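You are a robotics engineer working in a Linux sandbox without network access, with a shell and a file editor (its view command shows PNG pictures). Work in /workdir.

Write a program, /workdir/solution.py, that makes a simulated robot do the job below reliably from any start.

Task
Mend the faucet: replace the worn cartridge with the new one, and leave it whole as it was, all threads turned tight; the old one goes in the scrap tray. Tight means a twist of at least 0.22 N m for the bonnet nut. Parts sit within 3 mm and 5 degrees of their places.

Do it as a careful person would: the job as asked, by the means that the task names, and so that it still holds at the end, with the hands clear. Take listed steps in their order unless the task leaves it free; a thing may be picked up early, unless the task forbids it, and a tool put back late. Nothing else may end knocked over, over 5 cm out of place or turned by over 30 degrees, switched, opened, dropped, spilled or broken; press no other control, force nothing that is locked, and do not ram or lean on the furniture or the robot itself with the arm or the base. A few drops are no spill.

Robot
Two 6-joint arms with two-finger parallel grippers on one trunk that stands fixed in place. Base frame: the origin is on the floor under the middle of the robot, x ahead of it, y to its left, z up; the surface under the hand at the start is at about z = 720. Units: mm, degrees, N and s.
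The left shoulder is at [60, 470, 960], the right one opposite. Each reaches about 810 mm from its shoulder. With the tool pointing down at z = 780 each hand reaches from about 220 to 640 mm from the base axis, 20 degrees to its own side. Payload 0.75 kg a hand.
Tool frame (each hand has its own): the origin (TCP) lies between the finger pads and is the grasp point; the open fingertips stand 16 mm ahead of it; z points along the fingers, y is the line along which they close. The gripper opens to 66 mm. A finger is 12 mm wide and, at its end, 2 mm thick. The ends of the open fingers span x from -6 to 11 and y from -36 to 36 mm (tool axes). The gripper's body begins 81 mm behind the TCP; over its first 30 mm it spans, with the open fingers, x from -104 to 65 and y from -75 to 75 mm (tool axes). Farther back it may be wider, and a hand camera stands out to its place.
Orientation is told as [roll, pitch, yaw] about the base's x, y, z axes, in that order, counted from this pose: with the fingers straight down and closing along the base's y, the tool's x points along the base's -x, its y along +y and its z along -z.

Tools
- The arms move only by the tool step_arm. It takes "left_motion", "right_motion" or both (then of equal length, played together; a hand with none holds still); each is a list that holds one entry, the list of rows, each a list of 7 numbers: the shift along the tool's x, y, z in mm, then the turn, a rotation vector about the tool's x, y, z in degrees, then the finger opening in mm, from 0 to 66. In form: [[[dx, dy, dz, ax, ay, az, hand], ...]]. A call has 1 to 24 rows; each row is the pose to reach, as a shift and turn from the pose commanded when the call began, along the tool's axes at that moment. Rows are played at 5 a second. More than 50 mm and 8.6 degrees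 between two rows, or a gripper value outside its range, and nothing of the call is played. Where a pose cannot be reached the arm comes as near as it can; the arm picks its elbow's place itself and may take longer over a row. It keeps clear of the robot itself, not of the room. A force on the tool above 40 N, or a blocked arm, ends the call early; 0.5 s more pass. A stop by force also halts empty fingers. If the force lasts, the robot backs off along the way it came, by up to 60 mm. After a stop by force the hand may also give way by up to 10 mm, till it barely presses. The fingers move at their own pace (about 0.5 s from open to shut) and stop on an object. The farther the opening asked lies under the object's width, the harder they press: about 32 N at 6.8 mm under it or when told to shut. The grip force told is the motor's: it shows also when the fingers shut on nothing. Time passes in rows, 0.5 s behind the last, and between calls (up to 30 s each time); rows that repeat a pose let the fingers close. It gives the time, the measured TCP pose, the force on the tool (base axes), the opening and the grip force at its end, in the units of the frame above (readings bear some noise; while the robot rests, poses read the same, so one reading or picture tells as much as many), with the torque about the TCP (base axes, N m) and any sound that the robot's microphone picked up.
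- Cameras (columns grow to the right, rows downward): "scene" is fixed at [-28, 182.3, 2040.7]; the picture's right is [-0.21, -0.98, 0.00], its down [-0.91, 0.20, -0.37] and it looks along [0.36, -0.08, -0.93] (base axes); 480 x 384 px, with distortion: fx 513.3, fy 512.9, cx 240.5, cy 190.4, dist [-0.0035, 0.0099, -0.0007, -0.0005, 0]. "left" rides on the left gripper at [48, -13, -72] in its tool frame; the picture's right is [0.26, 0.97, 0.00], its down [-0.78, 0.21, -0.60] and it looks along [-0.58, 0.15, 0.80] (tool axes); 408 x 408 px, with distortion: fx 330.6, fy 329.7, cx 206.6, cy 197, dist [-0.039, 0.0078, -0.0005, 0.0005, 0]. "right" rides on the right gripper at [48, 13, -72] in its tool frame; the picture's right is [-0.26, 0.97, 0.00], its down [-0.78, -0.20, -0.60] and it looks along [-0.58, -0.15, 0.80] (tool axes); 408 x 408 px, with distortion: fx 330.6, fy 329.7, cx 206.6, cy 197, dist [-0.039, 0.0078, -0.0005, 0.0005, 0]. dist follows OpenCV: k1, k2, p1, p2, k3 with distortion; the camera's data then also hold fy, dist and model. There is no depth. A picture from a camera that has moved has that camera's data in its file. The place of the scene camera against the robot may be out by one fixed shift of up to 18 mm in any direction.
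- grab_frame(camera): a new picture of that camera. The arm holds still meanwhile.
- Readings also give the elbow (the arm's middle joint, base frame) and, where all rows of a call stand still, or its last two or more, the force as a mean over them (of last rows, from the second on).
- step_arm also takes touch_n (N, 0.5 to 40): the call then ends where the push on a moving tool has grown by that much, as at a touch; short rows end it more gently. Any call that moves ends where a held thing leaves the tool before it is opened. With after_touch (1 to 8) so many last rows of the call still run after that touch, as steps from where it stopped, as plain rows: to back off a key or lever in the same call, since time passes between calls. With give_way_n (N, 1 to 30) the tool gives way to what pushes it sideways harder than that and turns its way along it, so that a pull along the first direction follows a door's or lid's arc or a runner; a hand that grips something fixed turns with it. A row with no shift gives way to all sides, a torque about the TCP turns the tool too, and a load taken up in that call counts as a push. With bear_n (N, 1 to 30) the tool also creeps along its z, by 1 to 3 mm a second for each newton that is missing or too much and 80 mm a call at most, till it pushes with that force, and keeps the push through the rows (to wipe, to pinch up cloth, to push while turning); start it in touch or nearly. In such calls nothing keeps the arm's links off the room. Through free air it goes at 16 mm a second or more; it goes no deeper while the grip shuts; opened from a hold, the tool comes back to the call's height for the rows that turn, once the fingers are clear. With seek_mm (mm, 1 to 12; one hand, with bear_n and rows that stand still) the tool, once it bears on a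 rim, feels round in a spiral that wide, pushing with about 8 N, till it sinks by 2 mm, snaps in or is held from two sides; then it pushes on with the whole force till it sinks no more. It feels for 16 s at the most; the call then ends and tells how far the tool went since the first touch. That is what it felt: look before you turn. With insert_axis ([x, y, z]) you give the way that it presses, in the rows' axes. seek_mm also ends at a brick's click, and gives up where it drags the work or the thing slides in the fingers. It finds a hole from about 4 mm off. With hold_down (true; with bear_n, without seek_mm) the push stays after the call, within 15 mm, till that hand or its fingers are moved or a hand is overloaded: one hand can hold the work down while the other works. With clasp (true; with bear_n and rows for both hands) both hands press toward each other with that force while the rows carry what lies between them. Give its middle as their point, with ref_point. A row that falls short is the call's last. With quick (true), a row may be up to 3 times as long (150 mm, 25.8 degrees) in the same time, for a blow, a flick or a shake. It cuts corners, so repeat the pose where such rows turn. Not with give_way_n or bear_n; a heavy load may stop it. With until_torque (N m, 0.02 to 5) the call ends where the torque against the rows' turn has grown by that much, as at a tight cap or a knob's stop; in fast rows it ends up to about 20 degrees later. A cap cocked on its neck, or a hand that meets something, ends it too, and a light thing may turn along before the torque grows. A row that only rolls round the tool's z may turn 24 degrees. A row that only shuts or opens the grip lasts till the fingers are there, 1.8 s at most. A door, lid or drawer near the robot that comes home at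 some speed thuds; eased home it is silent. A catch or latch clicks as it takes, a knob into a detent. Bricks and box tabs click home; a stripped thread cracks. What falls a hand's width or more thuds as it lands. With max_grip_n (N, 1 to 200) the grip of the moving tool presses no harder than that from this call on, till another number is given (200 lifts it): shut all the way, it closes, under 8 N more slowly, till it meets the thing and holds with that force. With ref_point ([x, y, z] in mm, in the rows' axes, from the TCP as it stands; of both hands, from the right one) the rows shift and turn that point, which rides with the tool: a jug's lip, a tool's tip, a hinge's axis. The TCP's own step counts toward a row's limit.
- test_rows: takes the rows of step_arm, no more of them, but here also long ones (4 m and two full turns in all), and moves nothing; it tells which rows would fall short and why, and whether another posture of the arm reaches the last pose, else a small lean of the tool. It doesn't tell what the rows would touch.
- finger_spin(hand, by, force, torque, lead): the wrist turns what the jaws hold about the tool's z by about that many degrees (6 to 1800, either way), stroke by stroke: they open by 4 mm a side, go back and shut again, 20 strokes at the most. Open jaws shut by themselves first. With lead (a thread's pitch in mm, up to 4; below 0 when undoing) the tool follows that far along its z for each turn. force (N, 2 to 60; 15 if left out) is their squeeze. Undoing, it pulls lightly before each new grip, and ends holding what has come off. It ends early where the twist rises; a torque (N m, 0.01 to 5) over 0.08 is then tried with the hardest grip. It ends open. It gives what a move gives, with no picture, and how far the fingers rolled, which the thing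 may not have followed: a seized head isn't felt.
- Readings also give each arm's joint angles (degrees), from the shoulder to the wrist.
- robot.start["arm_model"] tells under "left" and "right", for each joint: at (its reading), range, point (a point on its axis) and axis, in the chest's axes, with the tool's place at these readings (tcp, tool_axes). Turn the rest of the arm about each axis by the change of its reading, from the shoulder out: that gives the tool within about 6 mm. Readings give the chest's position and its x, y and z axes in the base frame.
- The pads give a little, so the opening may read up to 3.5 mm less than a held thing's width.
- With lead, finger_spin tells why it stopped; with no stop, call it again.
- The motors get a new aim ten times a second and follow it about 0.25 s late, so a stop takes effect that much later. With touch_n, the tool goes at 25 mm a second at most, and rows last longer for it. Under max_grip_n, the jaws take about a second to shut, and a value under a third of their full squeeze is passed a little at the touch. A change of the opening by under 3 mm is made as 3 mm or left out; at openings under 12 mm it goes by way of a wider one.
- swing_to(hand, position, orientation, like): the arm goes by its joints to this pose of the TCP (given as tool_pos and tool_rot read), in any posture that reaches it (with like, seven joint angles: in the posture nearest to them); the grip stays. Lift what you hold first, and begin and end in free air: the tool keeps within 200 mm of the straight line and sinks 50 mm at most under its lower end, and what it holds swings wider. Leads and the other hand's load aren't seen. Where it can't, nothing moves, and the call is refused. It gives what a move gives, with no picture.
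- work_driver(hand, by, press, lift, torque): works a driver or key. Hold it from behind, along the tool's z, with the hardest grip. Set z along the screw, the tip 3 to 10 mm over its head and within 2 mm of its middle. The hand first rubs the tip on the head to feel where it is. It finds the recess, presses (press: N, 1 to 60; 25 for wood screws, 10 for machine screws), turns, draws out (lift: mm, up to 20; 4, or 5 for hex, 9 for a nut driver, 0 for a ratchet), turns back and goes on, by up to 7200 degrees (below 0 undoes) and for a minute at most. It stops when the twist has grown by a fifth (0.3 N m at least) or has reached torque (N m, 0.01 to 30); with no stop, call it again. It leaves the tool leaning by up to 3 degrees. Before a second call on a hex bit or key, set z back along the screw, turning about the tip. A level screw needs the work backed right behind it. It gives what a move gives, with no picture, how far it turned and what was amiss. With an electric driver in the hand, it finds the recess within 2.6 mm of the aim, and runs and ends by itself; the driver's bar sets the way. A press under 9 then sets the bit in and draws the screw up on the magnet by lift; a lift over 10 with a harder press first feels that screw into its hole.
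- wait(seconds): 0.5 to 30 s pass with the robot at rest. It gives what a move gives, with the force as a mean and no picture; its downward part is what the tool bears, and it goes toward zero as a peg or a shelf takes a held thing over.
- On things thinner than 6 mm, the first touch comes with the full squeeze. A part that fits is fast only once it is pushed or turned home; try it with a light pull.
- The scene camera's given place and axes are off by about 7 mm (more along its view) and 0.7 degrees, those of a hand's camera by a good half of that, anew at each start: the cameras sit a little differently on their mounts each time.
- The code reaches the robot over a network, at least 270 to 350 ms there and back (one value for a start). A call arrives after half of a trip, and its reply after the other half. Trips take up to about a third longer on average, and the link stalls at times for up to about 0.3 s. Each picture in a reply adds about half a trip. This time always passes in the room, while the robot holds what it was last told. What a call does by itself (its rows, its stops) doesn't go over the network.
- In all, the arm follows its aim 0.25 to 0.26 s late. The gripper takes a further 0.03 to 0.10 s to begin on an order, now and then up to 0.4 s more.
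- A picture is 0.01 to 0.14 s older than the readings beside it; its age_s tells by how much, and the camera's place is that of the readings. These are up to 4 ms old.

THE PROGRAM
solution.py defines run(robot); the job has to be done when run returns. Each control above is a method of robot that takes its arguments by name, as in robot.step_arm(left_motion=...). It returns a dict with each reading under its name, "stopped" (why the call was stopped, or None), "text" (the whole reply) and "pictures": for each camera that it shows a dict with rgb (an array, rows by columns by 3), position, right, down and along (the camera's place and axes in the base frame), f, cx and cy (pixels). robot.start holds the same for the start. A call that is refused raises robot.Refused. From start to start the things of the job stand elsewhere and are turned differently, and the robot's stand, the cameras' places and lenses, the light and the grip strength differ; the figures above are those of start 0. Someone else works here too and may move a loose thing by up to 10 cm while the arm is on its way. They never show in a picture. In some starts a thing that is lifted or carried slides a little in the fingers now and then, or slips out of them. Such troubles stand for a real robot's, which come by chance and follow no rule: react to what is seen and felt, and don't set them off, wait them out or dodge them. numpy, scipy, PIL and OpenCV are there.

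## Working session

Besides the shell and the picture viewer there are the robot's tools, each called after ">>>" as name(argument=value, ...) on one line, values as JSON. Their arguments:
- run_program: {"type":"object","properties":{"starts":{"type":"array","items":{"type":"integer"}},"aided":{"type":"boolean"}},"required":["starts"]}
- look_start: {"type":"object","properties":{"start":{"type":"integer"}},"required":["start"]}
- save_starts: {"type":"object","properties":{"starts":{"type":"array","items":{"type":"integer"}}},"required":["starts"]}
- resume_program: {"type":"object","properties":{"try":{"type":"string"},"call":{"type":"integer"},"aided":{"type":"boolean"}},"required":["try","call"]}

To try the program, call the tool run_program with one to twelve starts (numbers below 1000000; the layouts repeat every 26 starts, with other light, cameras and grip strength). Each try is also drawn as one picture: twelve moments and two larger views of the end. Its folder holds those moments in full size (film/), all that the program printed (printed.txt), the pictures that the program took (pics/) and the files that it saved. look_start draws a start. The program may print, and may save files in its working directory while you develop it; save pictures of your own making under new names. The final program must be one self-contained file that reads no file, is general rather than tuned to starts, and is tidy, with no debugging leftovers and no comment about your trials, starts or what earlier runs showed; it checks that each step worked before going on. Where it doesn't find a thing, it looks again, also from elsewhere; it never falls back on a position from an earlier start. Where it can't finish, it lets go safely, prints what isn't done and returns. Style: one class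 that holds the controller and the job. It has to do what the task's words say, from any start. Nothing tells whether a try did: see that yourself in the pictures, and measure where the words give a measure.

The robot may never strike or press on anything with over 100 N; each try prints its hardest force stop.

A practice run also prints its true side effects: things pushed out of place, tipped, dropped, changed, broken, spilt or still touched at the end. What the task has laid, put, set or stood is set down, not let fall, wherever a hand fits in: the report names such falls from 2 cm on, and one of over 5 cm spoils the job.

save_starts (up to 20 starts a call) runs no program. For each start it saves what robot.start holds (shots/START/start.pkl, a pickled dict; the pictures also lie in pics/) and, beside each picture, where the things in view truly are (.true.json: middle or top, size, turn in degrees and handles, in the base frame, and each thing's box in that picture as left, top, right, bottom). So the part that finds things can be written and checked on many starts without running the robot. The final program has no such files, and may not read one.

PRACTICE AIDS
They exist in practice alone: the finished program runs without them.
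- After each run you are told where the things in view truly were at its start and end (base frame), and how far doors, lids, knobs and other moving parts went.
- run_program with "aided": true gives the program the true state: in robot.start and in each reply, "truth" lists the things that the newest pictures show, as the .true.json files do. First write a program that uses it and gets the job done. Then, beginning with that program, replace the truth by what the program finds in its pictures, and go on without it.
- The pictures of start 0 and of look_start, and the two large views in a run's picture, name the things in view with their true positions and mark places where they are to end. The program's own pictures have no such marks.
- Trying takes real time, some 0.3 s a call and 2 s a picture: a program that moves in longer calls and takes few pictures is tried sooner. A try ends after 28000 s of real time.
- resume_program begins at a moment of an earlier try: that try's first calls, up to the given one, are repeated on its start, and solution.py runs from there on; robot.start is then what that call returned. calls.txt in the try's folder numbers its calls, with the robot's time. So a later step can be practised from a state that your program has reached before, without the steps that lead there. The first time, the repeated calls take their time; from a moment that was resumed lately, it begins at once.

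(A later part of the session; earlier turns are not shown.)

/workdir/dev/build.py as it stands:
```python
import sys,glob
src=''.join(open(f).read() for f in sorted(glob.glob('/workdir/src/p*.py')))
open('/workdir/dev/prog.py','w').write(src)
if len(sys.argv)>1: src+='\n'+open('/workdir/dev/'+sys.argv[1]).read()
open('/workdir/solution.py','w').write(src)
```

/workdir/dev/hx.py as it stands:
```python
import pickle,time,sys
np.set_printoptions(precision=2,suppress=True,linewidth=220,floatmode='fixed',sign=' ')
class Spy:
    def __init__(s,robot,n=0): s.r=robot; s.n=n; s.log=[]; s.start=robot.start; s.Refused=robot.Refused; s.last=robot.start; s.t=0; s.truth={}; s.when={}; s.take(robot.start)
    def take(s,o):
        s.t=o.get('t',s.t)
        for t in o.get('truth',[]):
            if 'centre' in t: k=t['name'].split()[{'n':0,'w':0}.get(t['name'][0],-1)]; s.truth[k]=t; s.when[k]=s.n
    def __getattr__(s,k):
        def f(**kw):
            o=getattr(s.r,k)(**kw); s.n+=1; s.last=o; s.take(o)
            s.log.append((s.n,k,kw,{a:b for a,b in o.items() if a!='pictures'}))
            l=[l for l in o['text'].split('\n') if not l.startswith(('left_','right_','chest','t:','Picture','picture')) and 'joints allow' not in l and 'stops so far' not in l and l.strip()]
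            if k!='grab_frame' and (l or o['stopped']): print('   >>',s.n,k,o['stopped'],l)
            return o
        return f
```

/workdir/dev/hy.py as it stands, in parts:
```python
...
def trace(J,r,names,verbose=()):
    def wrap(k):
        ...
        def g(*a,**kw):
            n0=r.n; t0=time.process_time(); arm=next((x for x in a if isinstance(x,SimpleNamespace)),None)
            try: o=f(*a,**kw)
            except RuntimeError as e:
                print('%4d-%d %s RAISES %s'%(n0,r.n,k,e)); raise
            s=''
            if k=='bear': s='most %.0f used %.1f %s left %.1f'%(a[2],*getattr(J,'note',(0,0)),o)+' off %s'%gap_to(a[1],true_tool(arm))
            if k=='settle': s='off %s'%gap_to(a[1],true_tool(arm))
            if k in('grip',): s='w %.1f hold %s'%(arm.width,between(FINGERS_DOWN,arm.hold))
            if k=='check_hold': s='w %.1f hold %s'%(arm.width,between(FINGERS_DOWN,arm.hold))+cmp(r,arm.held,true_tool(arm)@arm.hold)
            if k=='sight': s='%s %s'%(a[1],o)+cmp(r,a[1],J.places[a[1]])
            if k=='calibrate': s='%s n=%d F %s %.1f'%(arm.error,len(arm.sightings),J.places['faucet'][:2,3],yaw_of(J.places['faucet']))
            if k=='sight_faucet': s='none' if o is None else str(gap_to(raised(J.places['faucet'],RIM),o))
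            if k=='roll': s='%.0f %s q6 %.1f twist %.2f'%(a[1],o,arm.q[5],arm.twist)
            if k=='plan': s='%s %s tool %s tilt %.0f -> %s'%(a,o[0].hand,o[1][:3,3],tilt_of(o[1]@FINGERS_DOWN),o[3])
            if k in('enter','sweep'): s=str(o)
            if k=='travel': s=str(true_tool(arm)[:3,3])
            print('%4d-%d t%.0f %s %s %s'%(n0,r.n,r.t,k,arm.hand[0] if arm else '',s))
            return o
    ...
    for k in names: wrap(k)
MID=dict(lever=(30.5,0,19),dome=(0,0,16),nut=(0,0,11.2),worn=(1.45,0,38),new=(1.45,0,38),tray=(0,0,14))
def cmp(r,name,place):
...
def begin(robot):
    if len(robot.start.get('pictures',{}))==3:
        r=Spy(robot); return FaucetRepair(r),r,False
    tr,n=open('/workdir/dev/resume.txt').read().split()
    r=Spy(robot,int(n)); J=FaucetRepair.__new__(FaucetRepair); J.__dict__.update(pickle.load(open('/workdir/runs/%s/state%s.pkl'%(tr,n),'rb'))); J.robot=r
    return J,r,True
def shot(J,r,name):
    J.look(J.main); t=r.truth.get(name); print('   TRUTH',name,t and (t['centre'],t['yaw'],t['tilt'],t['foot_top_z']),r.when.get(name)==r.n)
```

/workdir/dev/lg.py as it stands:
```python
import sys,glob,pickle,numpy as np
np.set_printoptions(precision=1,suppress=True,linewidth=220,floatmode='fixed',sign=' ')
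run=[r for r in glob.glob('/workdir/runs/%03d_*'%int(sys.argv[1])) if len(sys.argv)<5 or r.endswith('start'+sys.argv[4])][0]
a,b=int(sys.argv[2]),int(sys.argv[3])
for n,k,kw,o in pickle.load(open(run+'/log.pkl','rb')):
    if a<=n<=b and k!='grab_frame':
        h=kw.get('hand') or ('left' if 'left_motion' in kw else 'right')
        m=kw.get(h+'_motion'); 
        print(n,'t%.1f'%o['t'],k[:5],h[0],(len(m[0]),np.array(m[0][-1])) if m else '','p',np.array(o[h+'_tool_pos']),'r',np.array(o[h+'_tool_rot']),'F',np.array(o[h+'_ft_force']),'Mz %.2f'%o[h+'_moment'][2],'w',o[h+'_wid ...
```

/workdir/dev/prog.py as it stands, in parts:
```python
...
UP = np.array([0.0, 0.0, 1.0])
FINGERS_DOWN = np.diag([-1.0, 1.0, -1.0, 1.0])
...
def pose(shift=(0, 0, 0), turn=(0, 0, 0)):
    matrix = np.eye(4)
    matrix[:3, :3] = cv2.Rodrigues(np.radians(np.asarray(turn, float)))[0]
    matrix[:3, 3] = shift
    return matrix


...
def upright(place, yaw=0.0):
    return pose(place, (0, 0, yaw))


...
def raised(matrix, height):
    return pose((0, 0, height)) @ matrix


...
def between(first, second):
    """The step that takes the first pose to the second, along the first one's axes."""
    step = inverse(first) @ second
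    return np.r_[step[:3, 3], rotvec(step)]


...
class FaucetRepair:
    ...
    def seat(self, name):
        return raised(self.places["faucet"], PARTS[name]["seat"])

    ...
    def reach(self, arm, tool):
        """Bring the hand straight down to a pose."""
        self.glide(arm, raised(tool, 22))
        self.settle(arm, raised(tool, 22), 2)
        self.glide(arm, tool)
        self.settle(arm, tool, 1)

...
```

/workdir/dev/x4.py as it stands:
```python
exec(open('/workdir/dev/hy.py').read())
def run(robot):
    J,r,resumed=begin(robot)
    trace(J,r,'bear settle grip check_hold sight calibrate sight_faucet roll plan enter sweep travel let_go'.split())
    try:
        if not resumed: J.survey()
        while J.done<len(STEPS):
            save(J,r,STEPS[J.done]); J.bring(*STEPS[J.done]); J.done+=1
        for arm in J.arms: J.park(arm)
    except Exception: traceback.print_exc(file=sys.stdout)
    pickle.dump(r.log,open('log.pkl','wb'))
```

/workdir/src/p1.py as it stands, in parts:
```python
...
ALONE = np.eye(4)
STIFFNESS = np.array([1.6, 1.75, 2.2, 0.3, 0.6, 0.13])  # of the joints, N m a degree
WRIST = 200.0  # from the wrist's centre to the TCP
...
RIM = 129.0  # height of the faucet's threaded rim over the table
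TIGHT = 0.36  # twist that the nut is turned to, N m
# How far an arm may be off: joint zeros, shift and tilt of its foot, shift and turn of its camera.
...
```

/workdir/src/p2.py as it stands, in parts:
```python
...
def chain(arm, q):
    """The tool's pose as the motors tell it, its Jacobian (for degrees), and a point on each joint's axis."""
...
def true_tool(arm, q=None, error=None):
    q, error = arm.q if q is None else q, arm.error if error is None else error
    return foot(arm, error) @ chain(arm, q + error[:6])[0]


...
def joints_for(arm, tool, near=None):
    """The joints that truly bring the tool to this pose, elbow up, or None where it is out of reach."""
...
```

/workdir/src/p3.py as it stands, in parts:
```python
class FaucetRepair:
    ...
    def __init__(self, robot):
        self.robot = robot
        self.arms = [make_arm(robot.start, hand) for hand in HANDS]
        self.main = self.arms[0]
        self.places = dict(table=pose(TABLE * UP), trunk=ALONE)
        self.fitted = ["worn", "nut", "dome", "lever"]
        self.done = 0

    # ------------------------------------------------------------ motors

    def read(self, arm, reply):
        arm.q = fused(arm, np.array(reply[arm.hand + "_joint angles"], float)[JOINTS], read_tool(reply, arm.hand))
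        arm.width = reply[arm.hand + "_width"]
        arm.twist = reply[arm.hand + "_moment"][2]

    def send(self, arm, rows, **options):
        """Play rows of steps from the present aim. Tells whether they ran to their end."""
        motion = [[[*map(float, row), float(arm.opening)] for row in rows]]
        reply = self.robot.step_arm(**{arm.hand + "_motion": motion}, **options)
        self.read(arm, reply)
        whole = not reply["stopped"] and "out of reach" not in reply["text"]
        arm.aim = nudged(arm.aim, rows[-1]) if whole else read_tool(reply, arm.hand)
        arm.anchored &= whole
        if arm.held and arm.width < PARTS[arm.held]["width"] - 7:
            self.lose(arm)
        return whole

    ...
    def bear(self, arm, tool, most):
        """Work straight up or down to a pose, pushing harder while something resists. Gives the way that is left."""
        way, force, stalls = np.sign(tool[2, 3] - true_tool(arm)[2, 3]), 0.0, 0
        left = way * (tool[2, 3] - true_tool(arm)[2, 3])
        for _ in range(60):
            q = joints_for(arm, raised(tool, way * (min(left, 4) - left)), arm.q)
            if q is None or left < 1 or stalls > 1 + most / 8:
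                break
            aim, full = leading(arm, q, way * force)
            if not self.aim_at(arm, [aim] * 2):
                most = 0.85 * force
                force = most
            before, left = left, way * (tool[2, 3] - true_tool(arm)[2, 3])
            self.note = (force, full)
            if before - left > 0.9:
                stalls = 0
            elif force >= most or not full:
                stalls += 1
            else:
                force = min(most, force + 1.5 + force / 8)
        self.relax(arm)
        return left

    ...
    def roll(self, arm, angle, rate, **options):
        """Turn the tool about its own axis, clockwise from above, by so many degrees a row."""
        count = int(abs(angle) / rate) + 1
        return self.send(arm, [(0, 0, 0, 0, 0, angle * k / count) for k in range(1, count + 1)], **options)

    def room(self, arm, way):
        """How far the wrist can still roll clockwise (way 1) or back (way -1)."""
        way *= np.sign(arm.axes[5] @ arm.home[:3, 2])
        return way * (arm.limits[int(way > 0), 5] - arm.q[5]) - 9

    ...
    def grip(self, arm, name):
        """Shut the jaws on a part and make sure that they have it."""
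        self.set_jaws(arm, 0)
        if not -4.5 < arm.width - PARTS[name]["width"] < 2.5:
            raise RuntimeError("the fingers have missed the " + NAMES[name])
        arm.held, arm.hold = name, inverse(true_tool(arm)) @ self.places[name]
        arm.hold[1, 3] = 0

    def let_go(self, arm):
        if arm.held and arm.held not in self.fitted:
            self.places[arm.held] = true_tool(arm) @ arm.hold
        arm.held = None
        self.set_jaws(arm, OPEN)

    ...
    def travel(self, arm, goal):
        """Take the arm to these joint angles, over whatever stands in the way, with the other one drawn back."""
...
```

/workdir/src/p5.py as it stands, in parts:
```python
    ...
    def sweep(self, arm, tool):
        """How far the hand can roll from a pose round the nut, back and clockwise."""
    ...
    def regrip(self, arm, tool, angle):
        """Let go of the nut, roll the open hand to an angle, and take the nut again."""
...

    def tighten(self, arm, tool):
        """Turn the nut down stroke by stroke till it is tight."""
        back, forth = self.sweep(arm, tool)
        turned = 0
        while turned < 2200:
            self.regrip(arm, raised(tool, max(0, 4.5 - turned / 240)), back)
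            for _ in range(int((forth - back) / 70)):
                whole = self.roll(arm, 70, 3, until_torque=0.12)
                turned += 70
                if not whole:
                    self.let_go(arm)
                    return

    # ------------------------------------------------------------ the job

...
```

View /workdir/runs/025_start4/film.png

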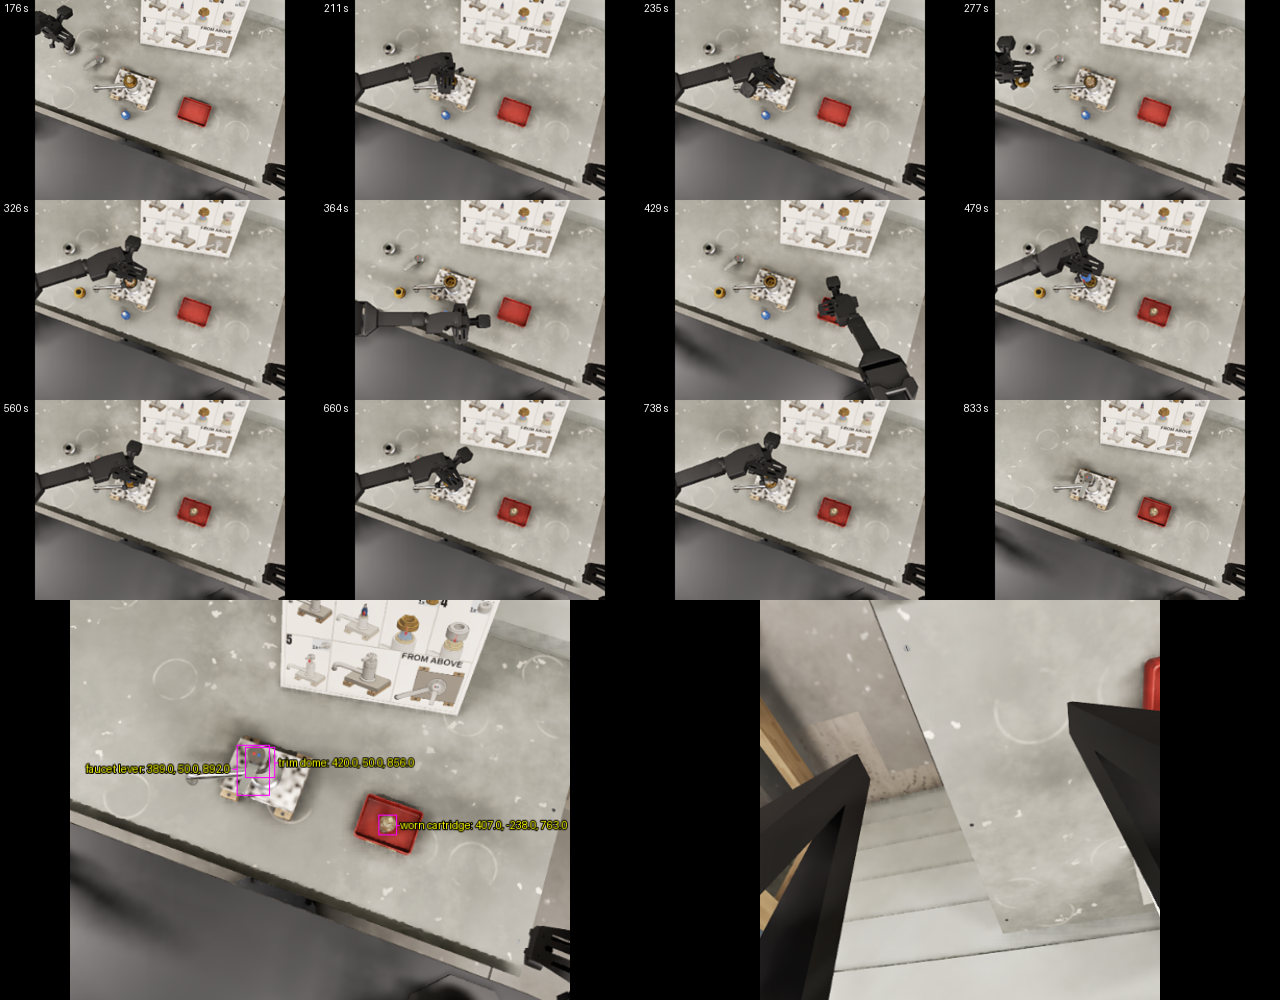

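```bash
cd /workdir; python dev/lg.py 25 160 169;  python dev/lg.py 25 240 267; python dev/lg.py 25 354 366; python dev/lg.py 25 393 405; cat > dev/x5.py <<'E'
exec(open('/workdir/dev/hy.py').read())
def run(robot):
    J,r,resumed=begin(robot)
    arm=J.main; tool=J.seat('nut')@pose(20*UP)@upright((0,0,0),180)@FINGERS_DOWN
    J.travel(arm,joints_for(arm,raised(tool,50))); J.reach(arm,tool); J.grip(arm,'nut')
    def show(tag):
        o=r.last; print(tag,'q6 %.1f lead %.1f'%(arm.q[5],between(chain(arm,arm.q)[0],arm.aim)[5]),'F',np.array(o['left_ft_force']),'Mz %.2f'%arm.twist,'w',o['left_width'],end=' '); shot(J,r,'nut')
    show('start')
    for k in range(14):
        J.roll(arm,-1.5,2); show('undo')
    for k in range(40):
        J.roll(arm,1.5 if k<24 else 3,4); show('do')
    for k in range(12):
        J.roll(arm,-3,4); show('undo')
    pickle.dump(r.log,open('log.pkl','wb'))
E
echo "025_start4 335" > dev/resume.txt; python dev/build.py x5.py; tail -3 runs/025_start4/calls.txt
```

```text
160 t330.7 step_ l (2, array([-0.0, -0.2, -1.6,  0.0, -0.0,  0.0,  0.0])) p [ 420.1   53.3  910.6] r [-1.0  3.0 -0.6] F [  6.4  -5.2 -25.3] Mz -0.03 w 9.0 
161 t331.9 step_ l (2, array([-0.2, -0.1, -1.5,  0.1, -0.0,  0.0,  0.0])) p [ 420.4   52.7  913.3] r [-1.1  2.9 -0.6] F [ 24.4 -26.5 -14.5] Mz -0.02 w 9.0 
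162 t333.2 step_ l (2, array([ 0.3,  0.4, -2.7, -0.1,  0.1,  0.1,  0.0])) p [ 420.7   52.8  914.8] r [-1.2  2.9 -0.8] F [  9.3  -9.8 -21.5] Mz 0.03 w 9.0 
163 t334.4 step_ l (2, array([ 0.5, -0.1, -1.4, -0.0,  0.0, -0.3,  0.0])) p [ 420.6   52.9  915.5] r [-1.2  2.9 -0.9] F [ 14.1 -14.5 -20.2] Mz -0.01 w 9.0 
164 t335.6 step_ l (2, array([-0.0,  0.1, -0.9,  0.0,  0.0, -0.0,  0.0])) p [ 420.5   52.7  917.0] r [-1.2  2.9 -0.9] F [ 10.8 -10.9 -21.2] Mz 0.00 w 9.0 
165 t336.8 step_ l (2, array([-0.0,  0.1, -1.5, -0.0, -0.0,  0.0,  0.0])) p [ 421.6   52.1  920.2] r [-1.4  2.7 -0.9] F [ 21.7 -23.3  -9.8] Mz -0.03 w 9.0 
166 t338.1 step_ l (2, array([ 0.3, -0.3, -2.9,  0.0, -0.0,  0.1,  0.0])) p [ 422.1   51.1  924.1] r [-1.7  2.4 -0.9] F [ 23.4 -25.3  -9.7] Mz -0.02 w 9.0 
167 t339.2 step_ l (2, array([ 2.2,  9.3, 57.0, -4.6,  3.9, -0.1,  0.0])) p [ 422.7   50.6  935.0] r [-2.6  1.6 -0.9] F [ 1.2 -1.8  2.7] Mz -0.01 w 9.0 stopped in row 2 (left hand): the force on the too
168 t340.2 swing l  p [ 422.9   50.6  933.8] r [-2.5  1.5 -0.9] F [  9.9 -10.5   2.9] Mz -0.04 w 9.0 
169 t342.1 step_ l (5, array([ 2.3,  3.8,  2.8, -1.5,  1.1, -0.0,  0.0])) p [ 420.1   54.9  933.8] r [-1.1  2.5 -1.0] F [-7.6  8.3 -3.8] Mz 0.02 w 9.0 
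240 t484.4 step_ l (2, array([ 0.6,  1.7, 19.1, -1.1,  1.0,  0.1,  0.0])) p [ 418.8   54.3  920.1] r [-0.5  1.6 -1.7] F [-6.2  6.5 -0.6] Mz 0.05 w 9.0 
241 t485.6 step_ l (2, array([-0.6, -0.6, -6.6,  0.9, -0.9, -0.4,  0.0])) p [ 419.6   54.5  918.5] r [-0.5  1.3 -1.4] F [ 6.5 -6.3  2.8] Mz -0.07 w 9.0 
242 t486.8 step_ l (2, array([ 0.9, -0.5,  4.1, -0.0,  0.4,  0.2,  0.0])) p [ 419.2   54.0  916.4] r [-0.6  1.3 -1.4] F [ 8.0 -7.9  5.8] Mz -0.01 w 9.0 
243 t488.0 step_ l (2, array([-0.6,  0.8,  2.8, -0.2,  0.1, -0.1,  0.0])) p [ 419.1   54.0  916.3] r [-0.8  1.1 -1.4] F [ 11.6 -13.1  11.2] Mz -0.01 w 9.0 
244 t489.2 step_ l (2, array([ 1.3,  2.2, 12.5, -1.3,  1.1, -0.0,  0.0])) p [ 419.2   54.1  916.3] r [-0.8  1.1 -1.4] F [-7.0  7.4  4.7] Mz 0.05 w 9.0 
245 t490.5 step_ l (2, array([ 1.2,  1.7,  7.4, -0.8,  0.6, -0.0,  0.0])) p [ 419.2   54.2  916.2] r [-0.8  1.2 -1.4] F [ 4.8 -5.9 14.3] Mz 0.03 w 9.0 
246 t491.7 step_ l (2, array([ 0.5,  0.3,  3.0, -0.3,  0.2,  0.0,  0.0])) p [ 419.0   54.6  913.1] r [-0.7  1.3 -1.3] F [ 7.5 -8.1 16.7] Mz 0.02 w 9.0 
247 t492.7 step_ l (1, array([ -2.6,  -3.7, -29.0,   2.8,  -2.6,  -0.0,   0.0])) p [ 418.7   54.5  912.8] r [-0.7  1.3 -1.4] F [-3.1  2.0 -3.3] Mz -0.04 w 9.0 
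248 t493.9 step_ l (2, array([-0.8, -0.2, 15.9, -0.8,  0.8, -0.0,  0.0])) p [ 419.2   54.1  912.7] r [-0.8  1.2 -1.3] F [-2.6  1.9  7.9] Mz -0.03 w 9.0 
249 t495.2 step_ l (2, array([ 2.6,  2.5,  8.0, -1.0,  0.8, -0.0,  0.0])) p [ 419.3   54.2  912.6] r [-0.8  1.2 -1.3] F [ 0.0 -1.2 13.2] Mz 0.02 w 9.0 
250 t496.4 step_ l (2, array([ 1.0,  1.5,  6.9, -0.7,  0.5, -0.0,  0.0])) p [ 419.5   54.2  910.9] r [-0.6  1.3 -1.3] F [-9.5 10.3  9.1] Mz 0.01 w 9.0 
251 t497.6 step_ l (2, array([-0.6, -0.3,  1.7,  0.2, -0.0,  0.0,  0.0])) p [ 419.6   54.2  910.9] r [-0.6  1.3 -1.3] F [ 1.6 -3.1 18.0] Mz 0.00 w 9.0 
252 t498.8 step_ l (2, array([ 1.0,  1.1,  7.0, -0.7,  0.5,  0.0,  0.0])) p [ 419.7   54.1  907.3] r [-0.7  1.2 -1.3] F [  8.6 -10.1  22.3] Mz 0.00 w 9.0 
253 t500.1 step_ l (2, array([-0.1,  0.1,  3.7, -0.0,  0.0, -0.1,  0.0])) p [ 419.7   54.0  905.6] r [-0.8  1.2 -1.3] F [ 7.4 -7.9 20.9] Mz 0.00 w 9.0 
254 t501.2 step_ l (2, array([-0.1,  0.1,  1.8, -0.0, -0.0, -0.0,  0.0])) p [ 419.7   53.8  904.2] r [-0.9  1.1 -1.3] F [ 7.2 -7.8 22.0] Mz -0.02 w 9.0 
255 t502.5 step_ l (2, array([ 0.3,  0.5,  1.4, -0.1,  0.1, -0.0,  0.0])) p [ 419.6   53.8  901.4] r [-0.9  1.1 -1.3] F [  8.8 -10.1  21.8] Mz -0.01 w 9.0 
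256 t503.7 step_ l (2, array([ 0.3,  0.5,  2.8, -0.1,  0.1, -0.0,  0.0])) p [ 419.5   54.0  901.2] r [-0.8  1.1 -1.3] F [-2.6  2.4 17.3] Mz 0.01 w 9.0 
257 t504.9 step_ l (2, array([ 0.6,  1.2,  8.0, -0.6,  0.5, -0.0,  0.0])) p [ 419.5   54.3  899.5] r [-0.7  1.2 -1.3] F [ 5.6 -5.4 23.4] Mz 0.01 w 9.0 
258 t506.1 step_ l (2, array([-0.3, -0.5,  1.6,  0.1, -0.1, -0.0,  0.0])) p [ 419.5   54.4  897.4] r [-0.7  1.2 -1.3] F [ 5.0 -6.0 22.2] Mz -0.05 w 9.0 
259 t507.3 step_ l (2, array([-0.3,  0.2,  2.1,  0.0,  0.0, -0.1,  0.0])) p [ 419.2   54.5  895.0] r [-0.6  1.2 -1.3] F [ 4.8 -4.9 23.5] Mz 0.01 w 9.0 
260 t508.6 step_ l (2, array([-0.0, -0.0,  2.1,  0.1,  0.1, -0.1,  0.0])) p [ 419.4   54.6  892.5] r [-0.6  1.2 -1.3] F [ 5.6 -6.2 22.5] Mz -0.01 w 9.0 
261 t509.8 step_ l (2, array([ 0.0, -0.1,  2.7,  0.0,  0.0, -0.0,  0.0])) p [ 419.4   54.5  890.2] r [-0.5  1.2 -1.3] F [ 4.6 -4.9 21.9] Mz 0.00 w 9.0 
262 t511.1 step_ l (2, array([-0.1,  0.0,  2.1,  0.0,  0.0, -0.0,  0.0])) p [ 419.5   54.4  888.0] r [-0.5  1.2 -1.3] F [ 6.2 -5.1 22.7] Mz 0.01 w 9.0 
263 t512.3 step_ l (2, array([-0.1,  0.0,  2.3, -0.0, -0.0, -0.0,  0.0])) p [ 419.3   54.4  886.0] r [-0.5  1.3 -1.3] F [ 2.6 -5.4 22.1] Mz -0.01 w 9.0 
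264 t513.5 step_ l (2, array([-0.1,  0.1,  0.0, -0.0, -0.0, -0.0,  0.0])) p [ 419.4   54.4  885.7] r [-0.5  1.3 -1.3] F [ 3.6 -4.8 26.6] Mz 0.00 w 9.0 
265 t514.7 step_ l (2, array([ 1.2,  2.0,  8.8, -0.8,  0.7, -0.0,  0.0])) p [ 420.0   54.7  885.0] r [-0.6  1.2 -1.2] F [ 7.4 -8.2 30.2] Mz -0.01 w 9.0 
266 t515.9 step_ l (2, array([ -5.4,  -7.6, -51.3,   4.4,  -4.0,   0.3,   0.0])) p [ 419.6   54.6  885.1] r [-0.6  1.3 -1.2] F [-5.0  4.4 -6.0] Mz 0.05 w 9.0 
267 t517.6 step_ l (2, array([  0.0,   0.0,   0.0,   0.0,   0.0,   0.0,  66.0])) p [ 420.1   54.9  885.3] r [-0.6  1.2 -1.2] F [ 0.3 -1.4 -0.3] Mz 0.01 w 65.5 
354 t746.8 step_ l (1, array([ -0.3,  -0.7, -12.2,   0.7,  -0.6,   0.1,   0.0])) p [ 419.3   54.7  871.1] r [-0.6  3.0 -0.6] F [ 2.7 -3.2 -0.1] Mz -0.02 w 54.8 
355 t748.0 step_ l (2, array([ 0.1,  1.2, 10.7, -0.3,  0.3, -0.2,  0.0])) p [ 420.3   53.7  869.6] r [-1.0  2.7 -0.6] F [ 4.9 -5.3  3.3] Mz -0.01 w 54.8 
356 t749.3 step_ l (2, array([ 0.4,  1.1,  8.4, -0.5,  0.5, -0.0,  0.0])) p [ 420.0   54.0  867.3] r [-1.0  2.7 -0.6] F [-1.7  1.2  7.0] Mz 0.02 w 54.8 
357 t750.5 step_ l (2, array([ 0.1, -0.1,  2.7, -0.1, -0.0, -0.1,  0.0])) p [ 420.4   53.7  867.2] r [-1.1  2.6 -0.6] F [ 2.0 -3.0 10.6] Mz 0.03 w 54.8 
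358 t751.7 step_ l (2, array([ 0.7,  1.5,  5.7, -0.6,  0.4, -0.0,  0.0])) p [ 420.5   53.7  867.2] r [-1.1  2.6 -0.6] F [-2.8  2.7  9.7] Mz -0.03 w 54.8 
359 t752.9 step_ l (2, array([ 0.9,  1.6,  6.2, -0.6,  0.5, -0.0,  0.0])) p [ 420.1   54.2  866.0] r [-1.0  2.5 -0.6] F [ 6.0 -5.6 18.1] Mz -0.07 w 54.8 
360 t754.1 step_ l (2, array([-0.2,  0.3,  0.2,  0.1,  0.1,  0.0,  0.0])) p [ 420.1   54.3  866.0] r [-1.0  2.5 -0.6] F [  7.6 -10.2  19.6] Mz 0.01 w 54.8 
361 t755.4 step_ l (2, array([ 0.8,  1.9,  7.0, -0.7,  0.5, -0.0,  0.0])) p [ 420.1   54.3  866.0] r [-1.0  2.5 -0.6] F [ 1.4 -1.8 19.4] Mz 0.00 w 54.8 
362 t756.6 step_ l (2, array([ 1.2,  2.5,  7.9, -0.9,  0.6, -0.0,  0.0])) p [ 420.1   54.4  866.0] r [-1.0  2.4 -0.5] F [ 0.2 -0.2 23.8] Mz 0.02 w 54.8 
363 t757.8 step_ l (2, array([ 1.3,  2.3,  8.8, -0.8,  0.7,  0.1,  0.0])) p [ 420.1   54.4  865.6] r [-0.9  2.4 -0.4] F [ 5.3 -7.8 26.8] Mz 0.05 w 54.8 
364 t759.0 step_ l (2, array([ 1.1,  2.6,  9.9, -0.9,  0.7,  0.1,  0.0])) p [ 418.6   54.3  857.4] r [-0.7  2.8 -0.3] F [ 4.9 -6.0 28.5] Mz 0.16 w 54.7 
365 t760.2 step_ l (2, array([ -4.4, -12.3, -55.0,   5.3,  -4.3,  -0.1,   0.0])) p [ 418.2   54.1  857.7] r [-0.7  3.0 -0.3] F [-4.7  4.5 -8.1] Mz 0.06 w 54.7 
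366 t761.6 step_ l (2, array([  0.0,   0.0,   0.0,   0.0,   0.0,   0.0,  66.0])) p [ 418.5   54.4  857.6] r [-0.7  2.8 -0.3] F [ 6.5 -7.6  0.1] Mz 0.01 w 65.7 
393 t809.9 step_ l (1, array([-0.8,  1.0, -0.1, -0.3,  0.1, -0.1,  0.0])) p [ 420.4   55.1  905.1] r [-1.4  3.1 -2.2] F [  8.8 -10.2  -0.4] Mz -0.02 w 43.0 
394 t811.1 step_ l (2, array([ 0.5,  0.4, 13.3, -0.5,  0.5,  0.1,  0.0])) p [ 420.5   55.0  900.6] r [-1.5  3.0 -2.2] F [-7.6  8.4 -3.1] Mz 0.02 w 43.0 
395 t812.3 step_ l (2, array([-0.1,  0.8,  9.7, -0.4,  0.4, -0.1,  0.0])) p [ 420.8   54.7  897.1] r [-1.5  2.9 -2.2] F [ 1.4 -2.6  3.4] Mz -0.02 w 43.0 
396 t813.5 step_ l (2, array([-0.4,  0.2,  3.5,  0.1,  0.1, -0.1,  0.0])) p [ 421.0   54.4  896.3] r [-1.5  2.8 -2.2] F [ 1.1 -2.4  7.4] Mz 0.00 w 43.0 
397 t814.7 step_ l (2, array([ 0.4,  1.5,  6.1, -0.5,  0.4, -0.0,  0.0])) p [ 421.4   54.1  896.1] r [-1.8  2.6 -2.2] F [  9.7 -10.1  18.3] Mz -0.03 w 43.0 
398 t816.0 step_ l (2, array([ 0.6,  1.7,  6.3, -0.7,  0.5, -0.0,  0.0])) p [ 421.5   54.2  896.0] r [-1.8  2.6 -2.2] F [ 8.7 -9.6 20.1] Mz -0.01 w 43.0 
399 t817.2 step_ l (2, array([ 0.9,  1.9,  7.0, -0.7,  0.6, -0.0,  0.0])) p [ 421.3   54.4  894.9] r [-1.8  2.5 -2.2] F [  9.4 -10.9  22.3] Mz 0.00 w 43.0 
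400 t818.4 step_ l (2, array([ 0.7,  0.7, -0.0, -0.2,  0.2, -0.0,  0.0])) p [ 421.2   54.4  894.9] r [-1.6  2.7 -2.2] F [-7.3  6.6 13.1] Mz 0.07 w 43.0 
401 t819.6 step_ l (2, array([-0.5,  0.8,  7.9, -0.5,  0.2, -0.1,  0.0])) p [ 421.3   54.4  894.6] r [-1.7  2.7 -2.2] F [ 4.3 -6.8 23.2] Mz -0.04 w 43.0 
402 t820.8 step_ l (2, array([ 1.1,  2.3,  8.9, -0.9,  0.7, -0.0,  0.0])) p [ 421.0   54.6  893.9] r [-1.5  2.5 -2.3] F [ 6.2 -8.4 24.8] Mz -0.05 w 43.0 
403 t822.0 step_ l (2, array([ 0.9,  2.9,  9.9, -0.9,  1.0, -0.2,  0.0])) p [ 420.0   54.7  888.0] r [-1.2  2.9 -2.3] F [ 3.1 -5.8 25.9] Mz -0.05 w 43.0 
404 t823.3 step_ l (2, array([ -2.6, -10.5, -56.2,   5.0,  -4.6,   0.6,   0.0])) p [ 419.7   54.4  888.0] r [-1.3  3.0 -2.3] F [ 4.0 -5.1 -4.5] Mz 0.03 w 43.0 
405 t824.7 step_ l (2, array([  0.0,   0.0,   0.0,   0.0,   0.0,   0.0,  66.0])) p [ 419.9   54.6  888.2] r [-1.2  2.9 -2.3] F [ 7.5 -7.5  0.5] Mz 0.00 w 66.0 
405 824.7 s step_arm
406 827.3 s step_arm
407 832.9 s step_arm
```

>>> resume_program(try="025_start4", call=335, aided=true)

```text
start 4: the program crashed; ended at 806 s after 111 calls; force stops 1, the hardest at 40 N; side effects: faucet nut is still touched; picture: runs/026_start4/film.png
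truly, at the start (base frame, mm): new cartridge middle [295.0, 37.0, 758.0], turned 145.0 degrees; trim dome middle [420.0, 50.0, 856.0], turned -90.0 degrees; faucet lever middle [389.0, 50.0, 892.0], turned -90.0 degrees; scrap tray top [410.0, -240.0, 724.0], turned -90.0 degrees; scrap tray middle [410.0, -240.0, 734.0], turned -90.0 degrees
truly, at the end (base frame, mm): new cartridge middle [418.0, 50.0, 853.0], turned -91.0 degrees; bonnet nut middle [420.0, 50.0, 852.0], turned 14.0 degrees; trim dome middle [496.0, 400.0, 736.0], turned -99.0 degrees; faucet lever middle [468.0, 263.0, 739.0], turned -116.0 degrees; worn cartridge middle [407.0, -238.0, 763.0], turned -56.0 degrees; scrap tray middle [410.0, -240.0, 734.0], turned -90.0 degrees; faucet leaflet middle [770.0, -88.0, 853.0], turned -80.0 degrees
e
do q6 32.5 lead 3.4 F [-1.50  0.90  0.10] Mz 0.80 w 49.8    TRUTH nut ([420.0, 50.0, 852.0], 20.0, 0, [841.0, 864.0]) True
do q6 29.4 lead 3.3 F [ 2.10 -4.50  6.30] Mz 0.80 w 49.9    TRUTH nut ([420.0, 50.0, 852.0], 20.0, 0, [841.0, 864.0]) True
do q6 26.3 lead 3.1 F [-0.20 -2.10  4.00] Mz 0.78 w 49.6    TRUTH nut ([420.0, 50.0, 852.0], 20.0, 0, [841.0, 864.0]) True
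do q6 23.5 lead 3.3 F [-6.20  3.90  2.70] Mz 0.85 w 49.5    TRUTH nut ([420.0, 50.0, 852.0], 20.0, 0, [841.0, 864.0]) True
do q6 21.2 lead 4.0 F [-2.90 -1.20  7.90] Mz 0.96 w 49.5    TRUTH nut ([420.0, 50.0, 852.0], 19.0, 0, [841.0, 864.0]) True
do q6 17.1 lead 2.9 F [-11.70  11.80   1.30] Mz 0.67 w 49.0    TRUTH nut ([420.0, 50.0, 852.0], 19.0, 0, [841.0, 864.0]) True
do q6 15.3 lead 4.1 F [-6.00  4.00  6.90] Mz 1.02 w 48.8    TRUTH nut ([420.0, 50.0, 852.0], 18.0, 0, [841.0, 864.0]) True
do q6 10.2 lead 2.0 F [-18.60  19.20   1.80] Mz 0.54 w 47.5    TRUTH nut ([420.0, 50.0, 852.0], 18.0, 0, [841.0, 864.0]) True
do q6 7.9 lead 2.7 F [-12.30  12.10   8.00] Mz 0.73 w 46.8    TRUTH nut ([420.0, 50.0, 852.0], 18.0, 0, [841.0, 864.0]) True
do q6 5.4 lead 3.2 F [-20.40  21.30   4.40] Mz 0.74 w 46.2    TRUTH nut ([420.0, 50.0, 852.0], 18.0, 0, [841.0, 864.0]) True
do q6 3.0 lead 3.8 F [-15.00  15.30   9.20] Mz 0.93 w 45.6    TRUTH nut ([420.0, 50.0, 852.0], 17.0, 0, [841.0, 864.0]) True
do q6 0.3 lead 4.1 F [-11.70  12.20  13.40] Mz 1.02 w 45.2    TRUTH nut ([420.0, 50.0, 852.0], 17.0, 0, [841.0, 864.0]) True
do q6 -2.0 lead 4.9 F [-14.80  16.90  12.60] Mz 1.23 w 45.2    TRUTH nut ([420.0, 50.0, 852.0], 15.0, 0, [841.0, 864.0]) True
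Traceback (most recent call last):
  File "solution.py", line 1362, in run
    J.roll(arm,1.5 if k<24 else 3,4); show('do')
    ~~~~~~^^^^^^^^^^^^^^^^^^^^^^^^^^
  File "solution.py", line 861, in roll
    return self.send(arm, [(0, 0, 0, 0, 0, angle * k / count) for k in range(1, count + 1)], **options)
           ~~~~~~~~~^^^^^^^^^^^^^^^^^^^^^^^^^^^^^^^^^^^^^^^^^^^^^^^^^^^^^^^^^^^^^^^^^^^^^^^^^^^^^^^^^^^
  File "solution.py", line 766, in send
    self.lose(arm)
    ~~~~~~~~~^^^^^
  File "solution.py", line 773, in lose
    raise RuntimeError("the %s has slipped out of the fingers" % NAMES[name])
RuntimeError: the bonnet nut has slipped out of the fingers
```

```bash
cd /workdir; cat runs/026_start4/printed.txt | cut -c1-130 | head -45
```

```text
start q6 47.4 lead 0.1 F [ 0.60 -0.70  0.20] Mz -0.01 w 49.6    TRUTH nut ([420.0, 50.0, 852.0], 25.0, 0, [841.0, 864.0]) True
undo q6 47.4 lead -1.3 F [-3.40  4.00  0.10] Mz -0.32 w 49.6    TRUTH nut ([420.0, 50.0, 852.0], 25.0, 0, [841.0, 864.0]) True
undo q6 48.9 lead -1.4 F [ 0.40  0.50  0.10] Mz -0.34 w 49.6    TRUTH nut ([420.0, 50.0, 852.0], 27.0, 0, [841.0, 864.0]) True
undo q6 50.5 lead -1.3 F [-1.60  1.00 -0.50] Mz -0.24 w 49.6    TRUTH nut ([420.0, 50.0, 852.0], 28.0, 0, [841.0, 864.0]) True
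undo q6 52.8 lead -0.4 F [ 4.30 -4.40  0.50] Mz -0.08 w 49.6    TRUTH nut ([420.0, 50.0, 852.0], 31.0, 0, [841.0, 864.0]) True
undo q6 54.2 lead -0.5 F [-6.10  6.00 -0.60] Mz -0.05 w 49.6    TRUTH nut ([420.0, 50.0, 852.0], 32.0, 0, [841.0, 864.0]) True
undo q6 55.9 lead -0.3 F [ 2.10 -3.30  1.60] Mz -0.05 w 49.6    TRUTH nut ([420.0, 50.0, 852.0], 34.0, 0, [841.0, 864.0]) True
undo q6 57.5 lead -0.2 F [ 2.80 -4.80  2.20] Mz -0.07 w 49.6    TRUTH nut ([420.0, 50.0, 852.0], 36.0, 0, [841.0, 864.0]) True
undo q6 58.6 lead -0.6 F [-5.20  6.50 -0.10] Mz -0.07 w 49.6    TRUTH nut ([420.0, 50.0, 852.0], 37.0, 0, [841.0, 864.0]) True
undo q6 60.3 lead -0.5 F [ 2.10 -2.30  0.90] Mz -0.05 w 49.6    TRUTH nut ([420.0, 50.0, 852.0], 38.0, 0, [841.0, 864.0]) True
undo q6 62.0 lead -0.2 F [ 5.70 -6.00  2.60] Mz -0.07 w 49.6    TRUTH nut ([420.0, 50.0, 852.0], 40.0, 0, [841.0, 864.0]) True
undo q6 63.3 lead -0.5 F [-5.70  6.00  0.70] Mz -0.08 w 49.6    TRUTH nut ([420.0, 50.0, 852.0], 42.0, 0, [841.0, 864.0]) True
undo q6 65.1 lead -0.2 F [ 2.30 -2.60  1.30] Mz -0.08 w 49.5    TRUTH nut ([420.0, 50.0, 852.0], 43.0, 0, [841.0, 864.0]) True
undo q6 66.1 lead -0.7 F [-1.20  1.40  0.80] Mz -0.07 w 49.5    TRUTH nut ([420.0, 50.0, 852.0], 44.0, 0, [841.0, 864.0]) True
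undo q6 68.0 lead -0.3 F [ 4.30 -4.80  0.20] Mz -0.08 w 49.5    TRUTH nut ([420.0, 50.0, 852.0], 46.0, 0, [841.0, 864.0]) True
do q6 67.3 lead 0.6 F [-2.70  2.90  0.50] Mz 0.07 w 49.5    TRUTH nut ([420.0, 50.0, 852.0], 46.0, 0, [841.0, 864.0]) True
do q6 65.6 lead 0.3 F [-1.10  0.30  1.00] Mz 0.09 w 49.5    TRUTH nut ([420.0, 50.0, 852.0], 44.0, 0, [841.0, 864.0]) True
do q6 64.2 lead 0.5 F [-6.60  7.40 -0.70] Mz 0.03 w 49.5    TRUTH nut ([420.0, 50.0, 852.0], 42.0, 0, [841.0, 864.0]) True
do q6 62.9 lead 0.7 F [-0.30 -0.40 -0.20] Mz 0.06 w 49.5    TRUTH nut ([420.0, 50.0, 852.0], 41.0, 0, [841.0, 864.0]) True
do q6 61.1 lead 0.3 F [-7.60  8.80  0.20] Mz 0.05 w 49.5    TRUTH nut ([420.0, 50.0, 852.0], 39.0, 0, [841.0, 864.0]) True
do q6 60.0 lead 0.7 F [-2.00  2.50  0.10] Mz 0.09 w 49.5    TRUTH nut ([420.0, 50.0, 852.0], 38.0, 0, [841.0, 864.0]) True
do q6 58.3 lead 0.5 F [-4.70  4.80 -0.70] Mz 0.06 w 49.5    TRUTH nut ([420.0, 50.0, 852.0], 37.0, 0, [841.0, 864.0]) True
do q6 56.8 lead 0.6 F [-1.30  0.90  0.40] Mz 0.06 w 49.5    TRUTH nut ([420.0, 50.0, 852.0], 35.0, 0, [841.0, 864.0]) True
do q6 55.3 lead 0.5 F [-5.10  6.30 -0.10] Mz 0.07 w 49.5    TRUTH nut ([420.0, 50.0, 852.0], 34.0, 0, [841.0, 864.0]) True
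do q6 53.8 lead 0.5 F [-3.40  4.50  0.20] Mz 0.08 w 49.5    TRUTH nut ([420.0, 50.0, 852.0], 32.0, 0, [841.0, 864.0]) True
do q6 52.6 lead 0.8 F [ 0.20 -0.50 -0.20] Mz 0.10 w 49.5    TRUTH nut ([420.0, 50.0, 852.0], 31.0, 0, [841.0, 864.0]) True
do q6 51.3 lead 1.0 F [-0.90  1.00  0.00] Mz 0.18 w 49.5    TRUTH nut ([420.0, 50.0, 852.0], 30.0, 0, [841.0, 864.0]) True
do q6 50.0 lead 1.2 F [-3.40  2.80  0.60] Mz 0.28 w 49.5    TRUTH nut ([420.0, 50.0, 852.0], 28.0, 0, [841.0, 864.0]) True
do q6 48.8 lead 1.5 F [-2.70  2.40 -0.20] Mz 0.36 w 49.5    TRUTH nut ([420.0, 50.0, 852.0], 27.0, 0, [841.0, 864.0]) True
do q6 47.7 lead 1.9 F [-2.60  2.10  0.70] Mz 0.43 w 49.5    TRUTH nut ([420.0, 50.0, 852.0], 27.0, 0, [841.0, 864.0]) True
do q6 46.2 lead 1.9 F [-3.00  3.40 -0.40] Mz 0.47 w 49.4    TRUTH nut ([420.0, 50.0, 852.0], 26.0, 0, [841.0, 864.0]) True
do q6 44.7 lead 2.0 F [  9.60 -12.00   6.20] Mz 0.41 w 49.4    TRUTH nut ([420.0, 50.0, 852.0], 25.0, 0, [841.0, 864.0]) True
do q6 43.4 lead 2.2 F [-2.30  2.60 -0.10] Mz 0.53 w 49.4    TRUTH nut ([420.0, 50.0, 852.0], 25.0, 0, [841.0, 864.0]) True
do q6 42.0 lead 2.3 F [-2.80  1.70  0.60] Mz 0.61 w 49.4    TRUTH nut ([420.0, 50.0, 852.0], 24.0, 0, [841.0, 864.0]) True
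do q6 40.8 lead 2.6 F [-3.20  3.20  0.90] Mz 0.63 w 49.4    TRUTH nut ([420.0, 50.0, 852.0], 23.0, 0, [841.0, 864.0]) True
do q6 39.6 lead 2.9 F [ 5.00 -7.00  0.90] Mz 0.65 w 49.5    TRUTH nut ([420.0, 50.0, 852.0], 22.0, 0, [841.0, 864.0]) True
do q6 38.1 lead 3.0 F [ 2.70 -3.70 -0.20] Mz 0.72 w 49.5    TRUTH nut ([420.0, 50.0, 852.0], 22.0, 0, [841.0, 864.0]) True
do q6 36.8 lead 3.1 F [ 1.40 -2.90  0.00] Mz 0.72 w 49.6    TRUTH nut ([420.0, 50.0, 852.0], 21.0, 0, [841.0, 864.0]) True
do q6 35.4 lead 3.3 F [ 2.30 -5.40  1.90] Mz 0.82 w 49.7    TRUTH nut ([420.0, 50.0, 852.0], 21.0, 0, [841.0, 864.0]) True
do q6 32.5 lead 3.4 F [-1.50  0.90  0.10] Mz 0.80 w 49.8    TRUTH nut ([420.0, 50.0, 852.0], 20.0, 0, [841.0, 864.0]) True
do q6 29.4 lead 3.3 F [ 2.10 -4.50  6.30] Mz 0.80 w 49.9    TRUTH nut ([420.0, 50.0, 852.0], 20.0, 0, [841.0, 864.0]) True
do q6 26.3 lead 3.1 F [-0.20 -2.10  4.00] Mz 0.78 w 49.6    TRUTH nut ([420.0, 50.0, 852.0], 20.0, 0, [841.0, 864.0]) True
do q6 23.5 lead 3.3 F [-6.20  3.90  2.70] Mz 0.85 w 49.5    TRUTH nut ([420.0, 50.0, 852.0], 20.0, 0, [841.0, 864.0]) True
do q6 21.2 lead 4.0 F [-2.90 -1.20  7.90] Mz 0.96 w 49.5    TRUTH nut ([420.0, 50.0, 852.0], 19.0, 0, [841.0, 864.0]) True
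do q6 17.1 lead 2.9 F [-11.70  11.80   1.30] Mz 0.67 w 49.0    TRUTH nut ([420.0, 50.0, 852.0], 19.0, 0, [841.0, 864.0]) True
```

```bash
cd /workdir; python - <<'E'
p=open('src/p1.py').read()
p=p.replace("0.6, 0.13])","0.6, 0.23])").replace("TIGHT = 0.36  # twist that the nut is turned to, N m","TIGHT = 0.48  # twist that the nut is turned to, N m, of which the wrist's friction takes a tenth")
open('src/p1.py','w').write(p)
p=open('src/p3.py').read()
p=p.replace('''        self.done = 0
''','''        self.done = 0
        self.snapped = False
''')
p=p.replace('''        whole = not reply["stopped"] and''','''        self.snapped |= "heard: snap" in reply["text"]
        whole = not reply["stopped"] and''')
p=p.replace('''        left = way * (tool[2, 3] - true_tool(arm)[2, 3])
        for _ in range(60):''','''        left, self.snapped = way * (tool[2, 3] - true_tool(arm)[2, 3]), False
        for _ in range(60):''')
p=p.replace("if q is None or left < 1 or stalls > 1 + most / 8:","if q is None or left < 1 or stalls > 1 + most / 8 or self.snapped:")
open('src/p3.py','w').write(p)
p=open('src/p5.py').read()
old=p[p.index("    def tighten("):p.index("    # ------------------------------------------------------------ the job")]
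new='''    def nip_up(self, arm):
        """Turn the nut on by small steps while it resists. Tells whether it is tight by then."""
        readings = []
        for _ in range(16):
            self.roll(arm, 1.5, 2)
            readings.append(arm.twist)
            if min(readings[-2:]) > TIGHT or (len(readings) > 3 and max(readings[-3:]) < 0.17):
                break
        return min(readings[-2:]) > TIGHT

    def tighten(self, arm, tool):
        """Turn the nut down stroke by stroke till it is tight."""
        back, forth = self.sweep(arm, tool)
        turned = 0
        while turned < 2200:
            self.regrip(arm, raised(tool, max(0, 4.5 - turned / 240)), back)
            while (stroke := min(self.room(arm, 1) - 24, 70)) > 10:
                before = arm.q[5]
                free = self.roll(arm, stroke, 7 if turned < 700 else 3, until_torque=0.14) and arm.twist < 0.2
                if not free and self.nip_up(arm):
                    self.let_go(arm)
                    return
                turned += abs(arm.q[5] - before)
        raise RuntimeError("the bonnet nut does not come tight")

'''
p=p.replace(old,new)
open('src/p5.py','w').write(p)
p=open('dev/x4.py').read()
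p=p.replace("sweep travel let_go","sweep let_go nip_up")
open('dev/x4.py','w').write(p)
p=open('dev/hy.py').read()
p=p.replace("if k in('enter','sweep')","if k=='nip_up': s='%s twist %.2f'%(o,arm.twist)\n            if k in('enter','sweep')").replace("worn=(1.45,0,38),new=(1.45,0,38)","worn=(1.45,0,38.3),new=(1.45,0,38.3)")
open('dev/hy.py','w').write(p)
E
python dev/build.py x4.py
```

```text
(no output)
```

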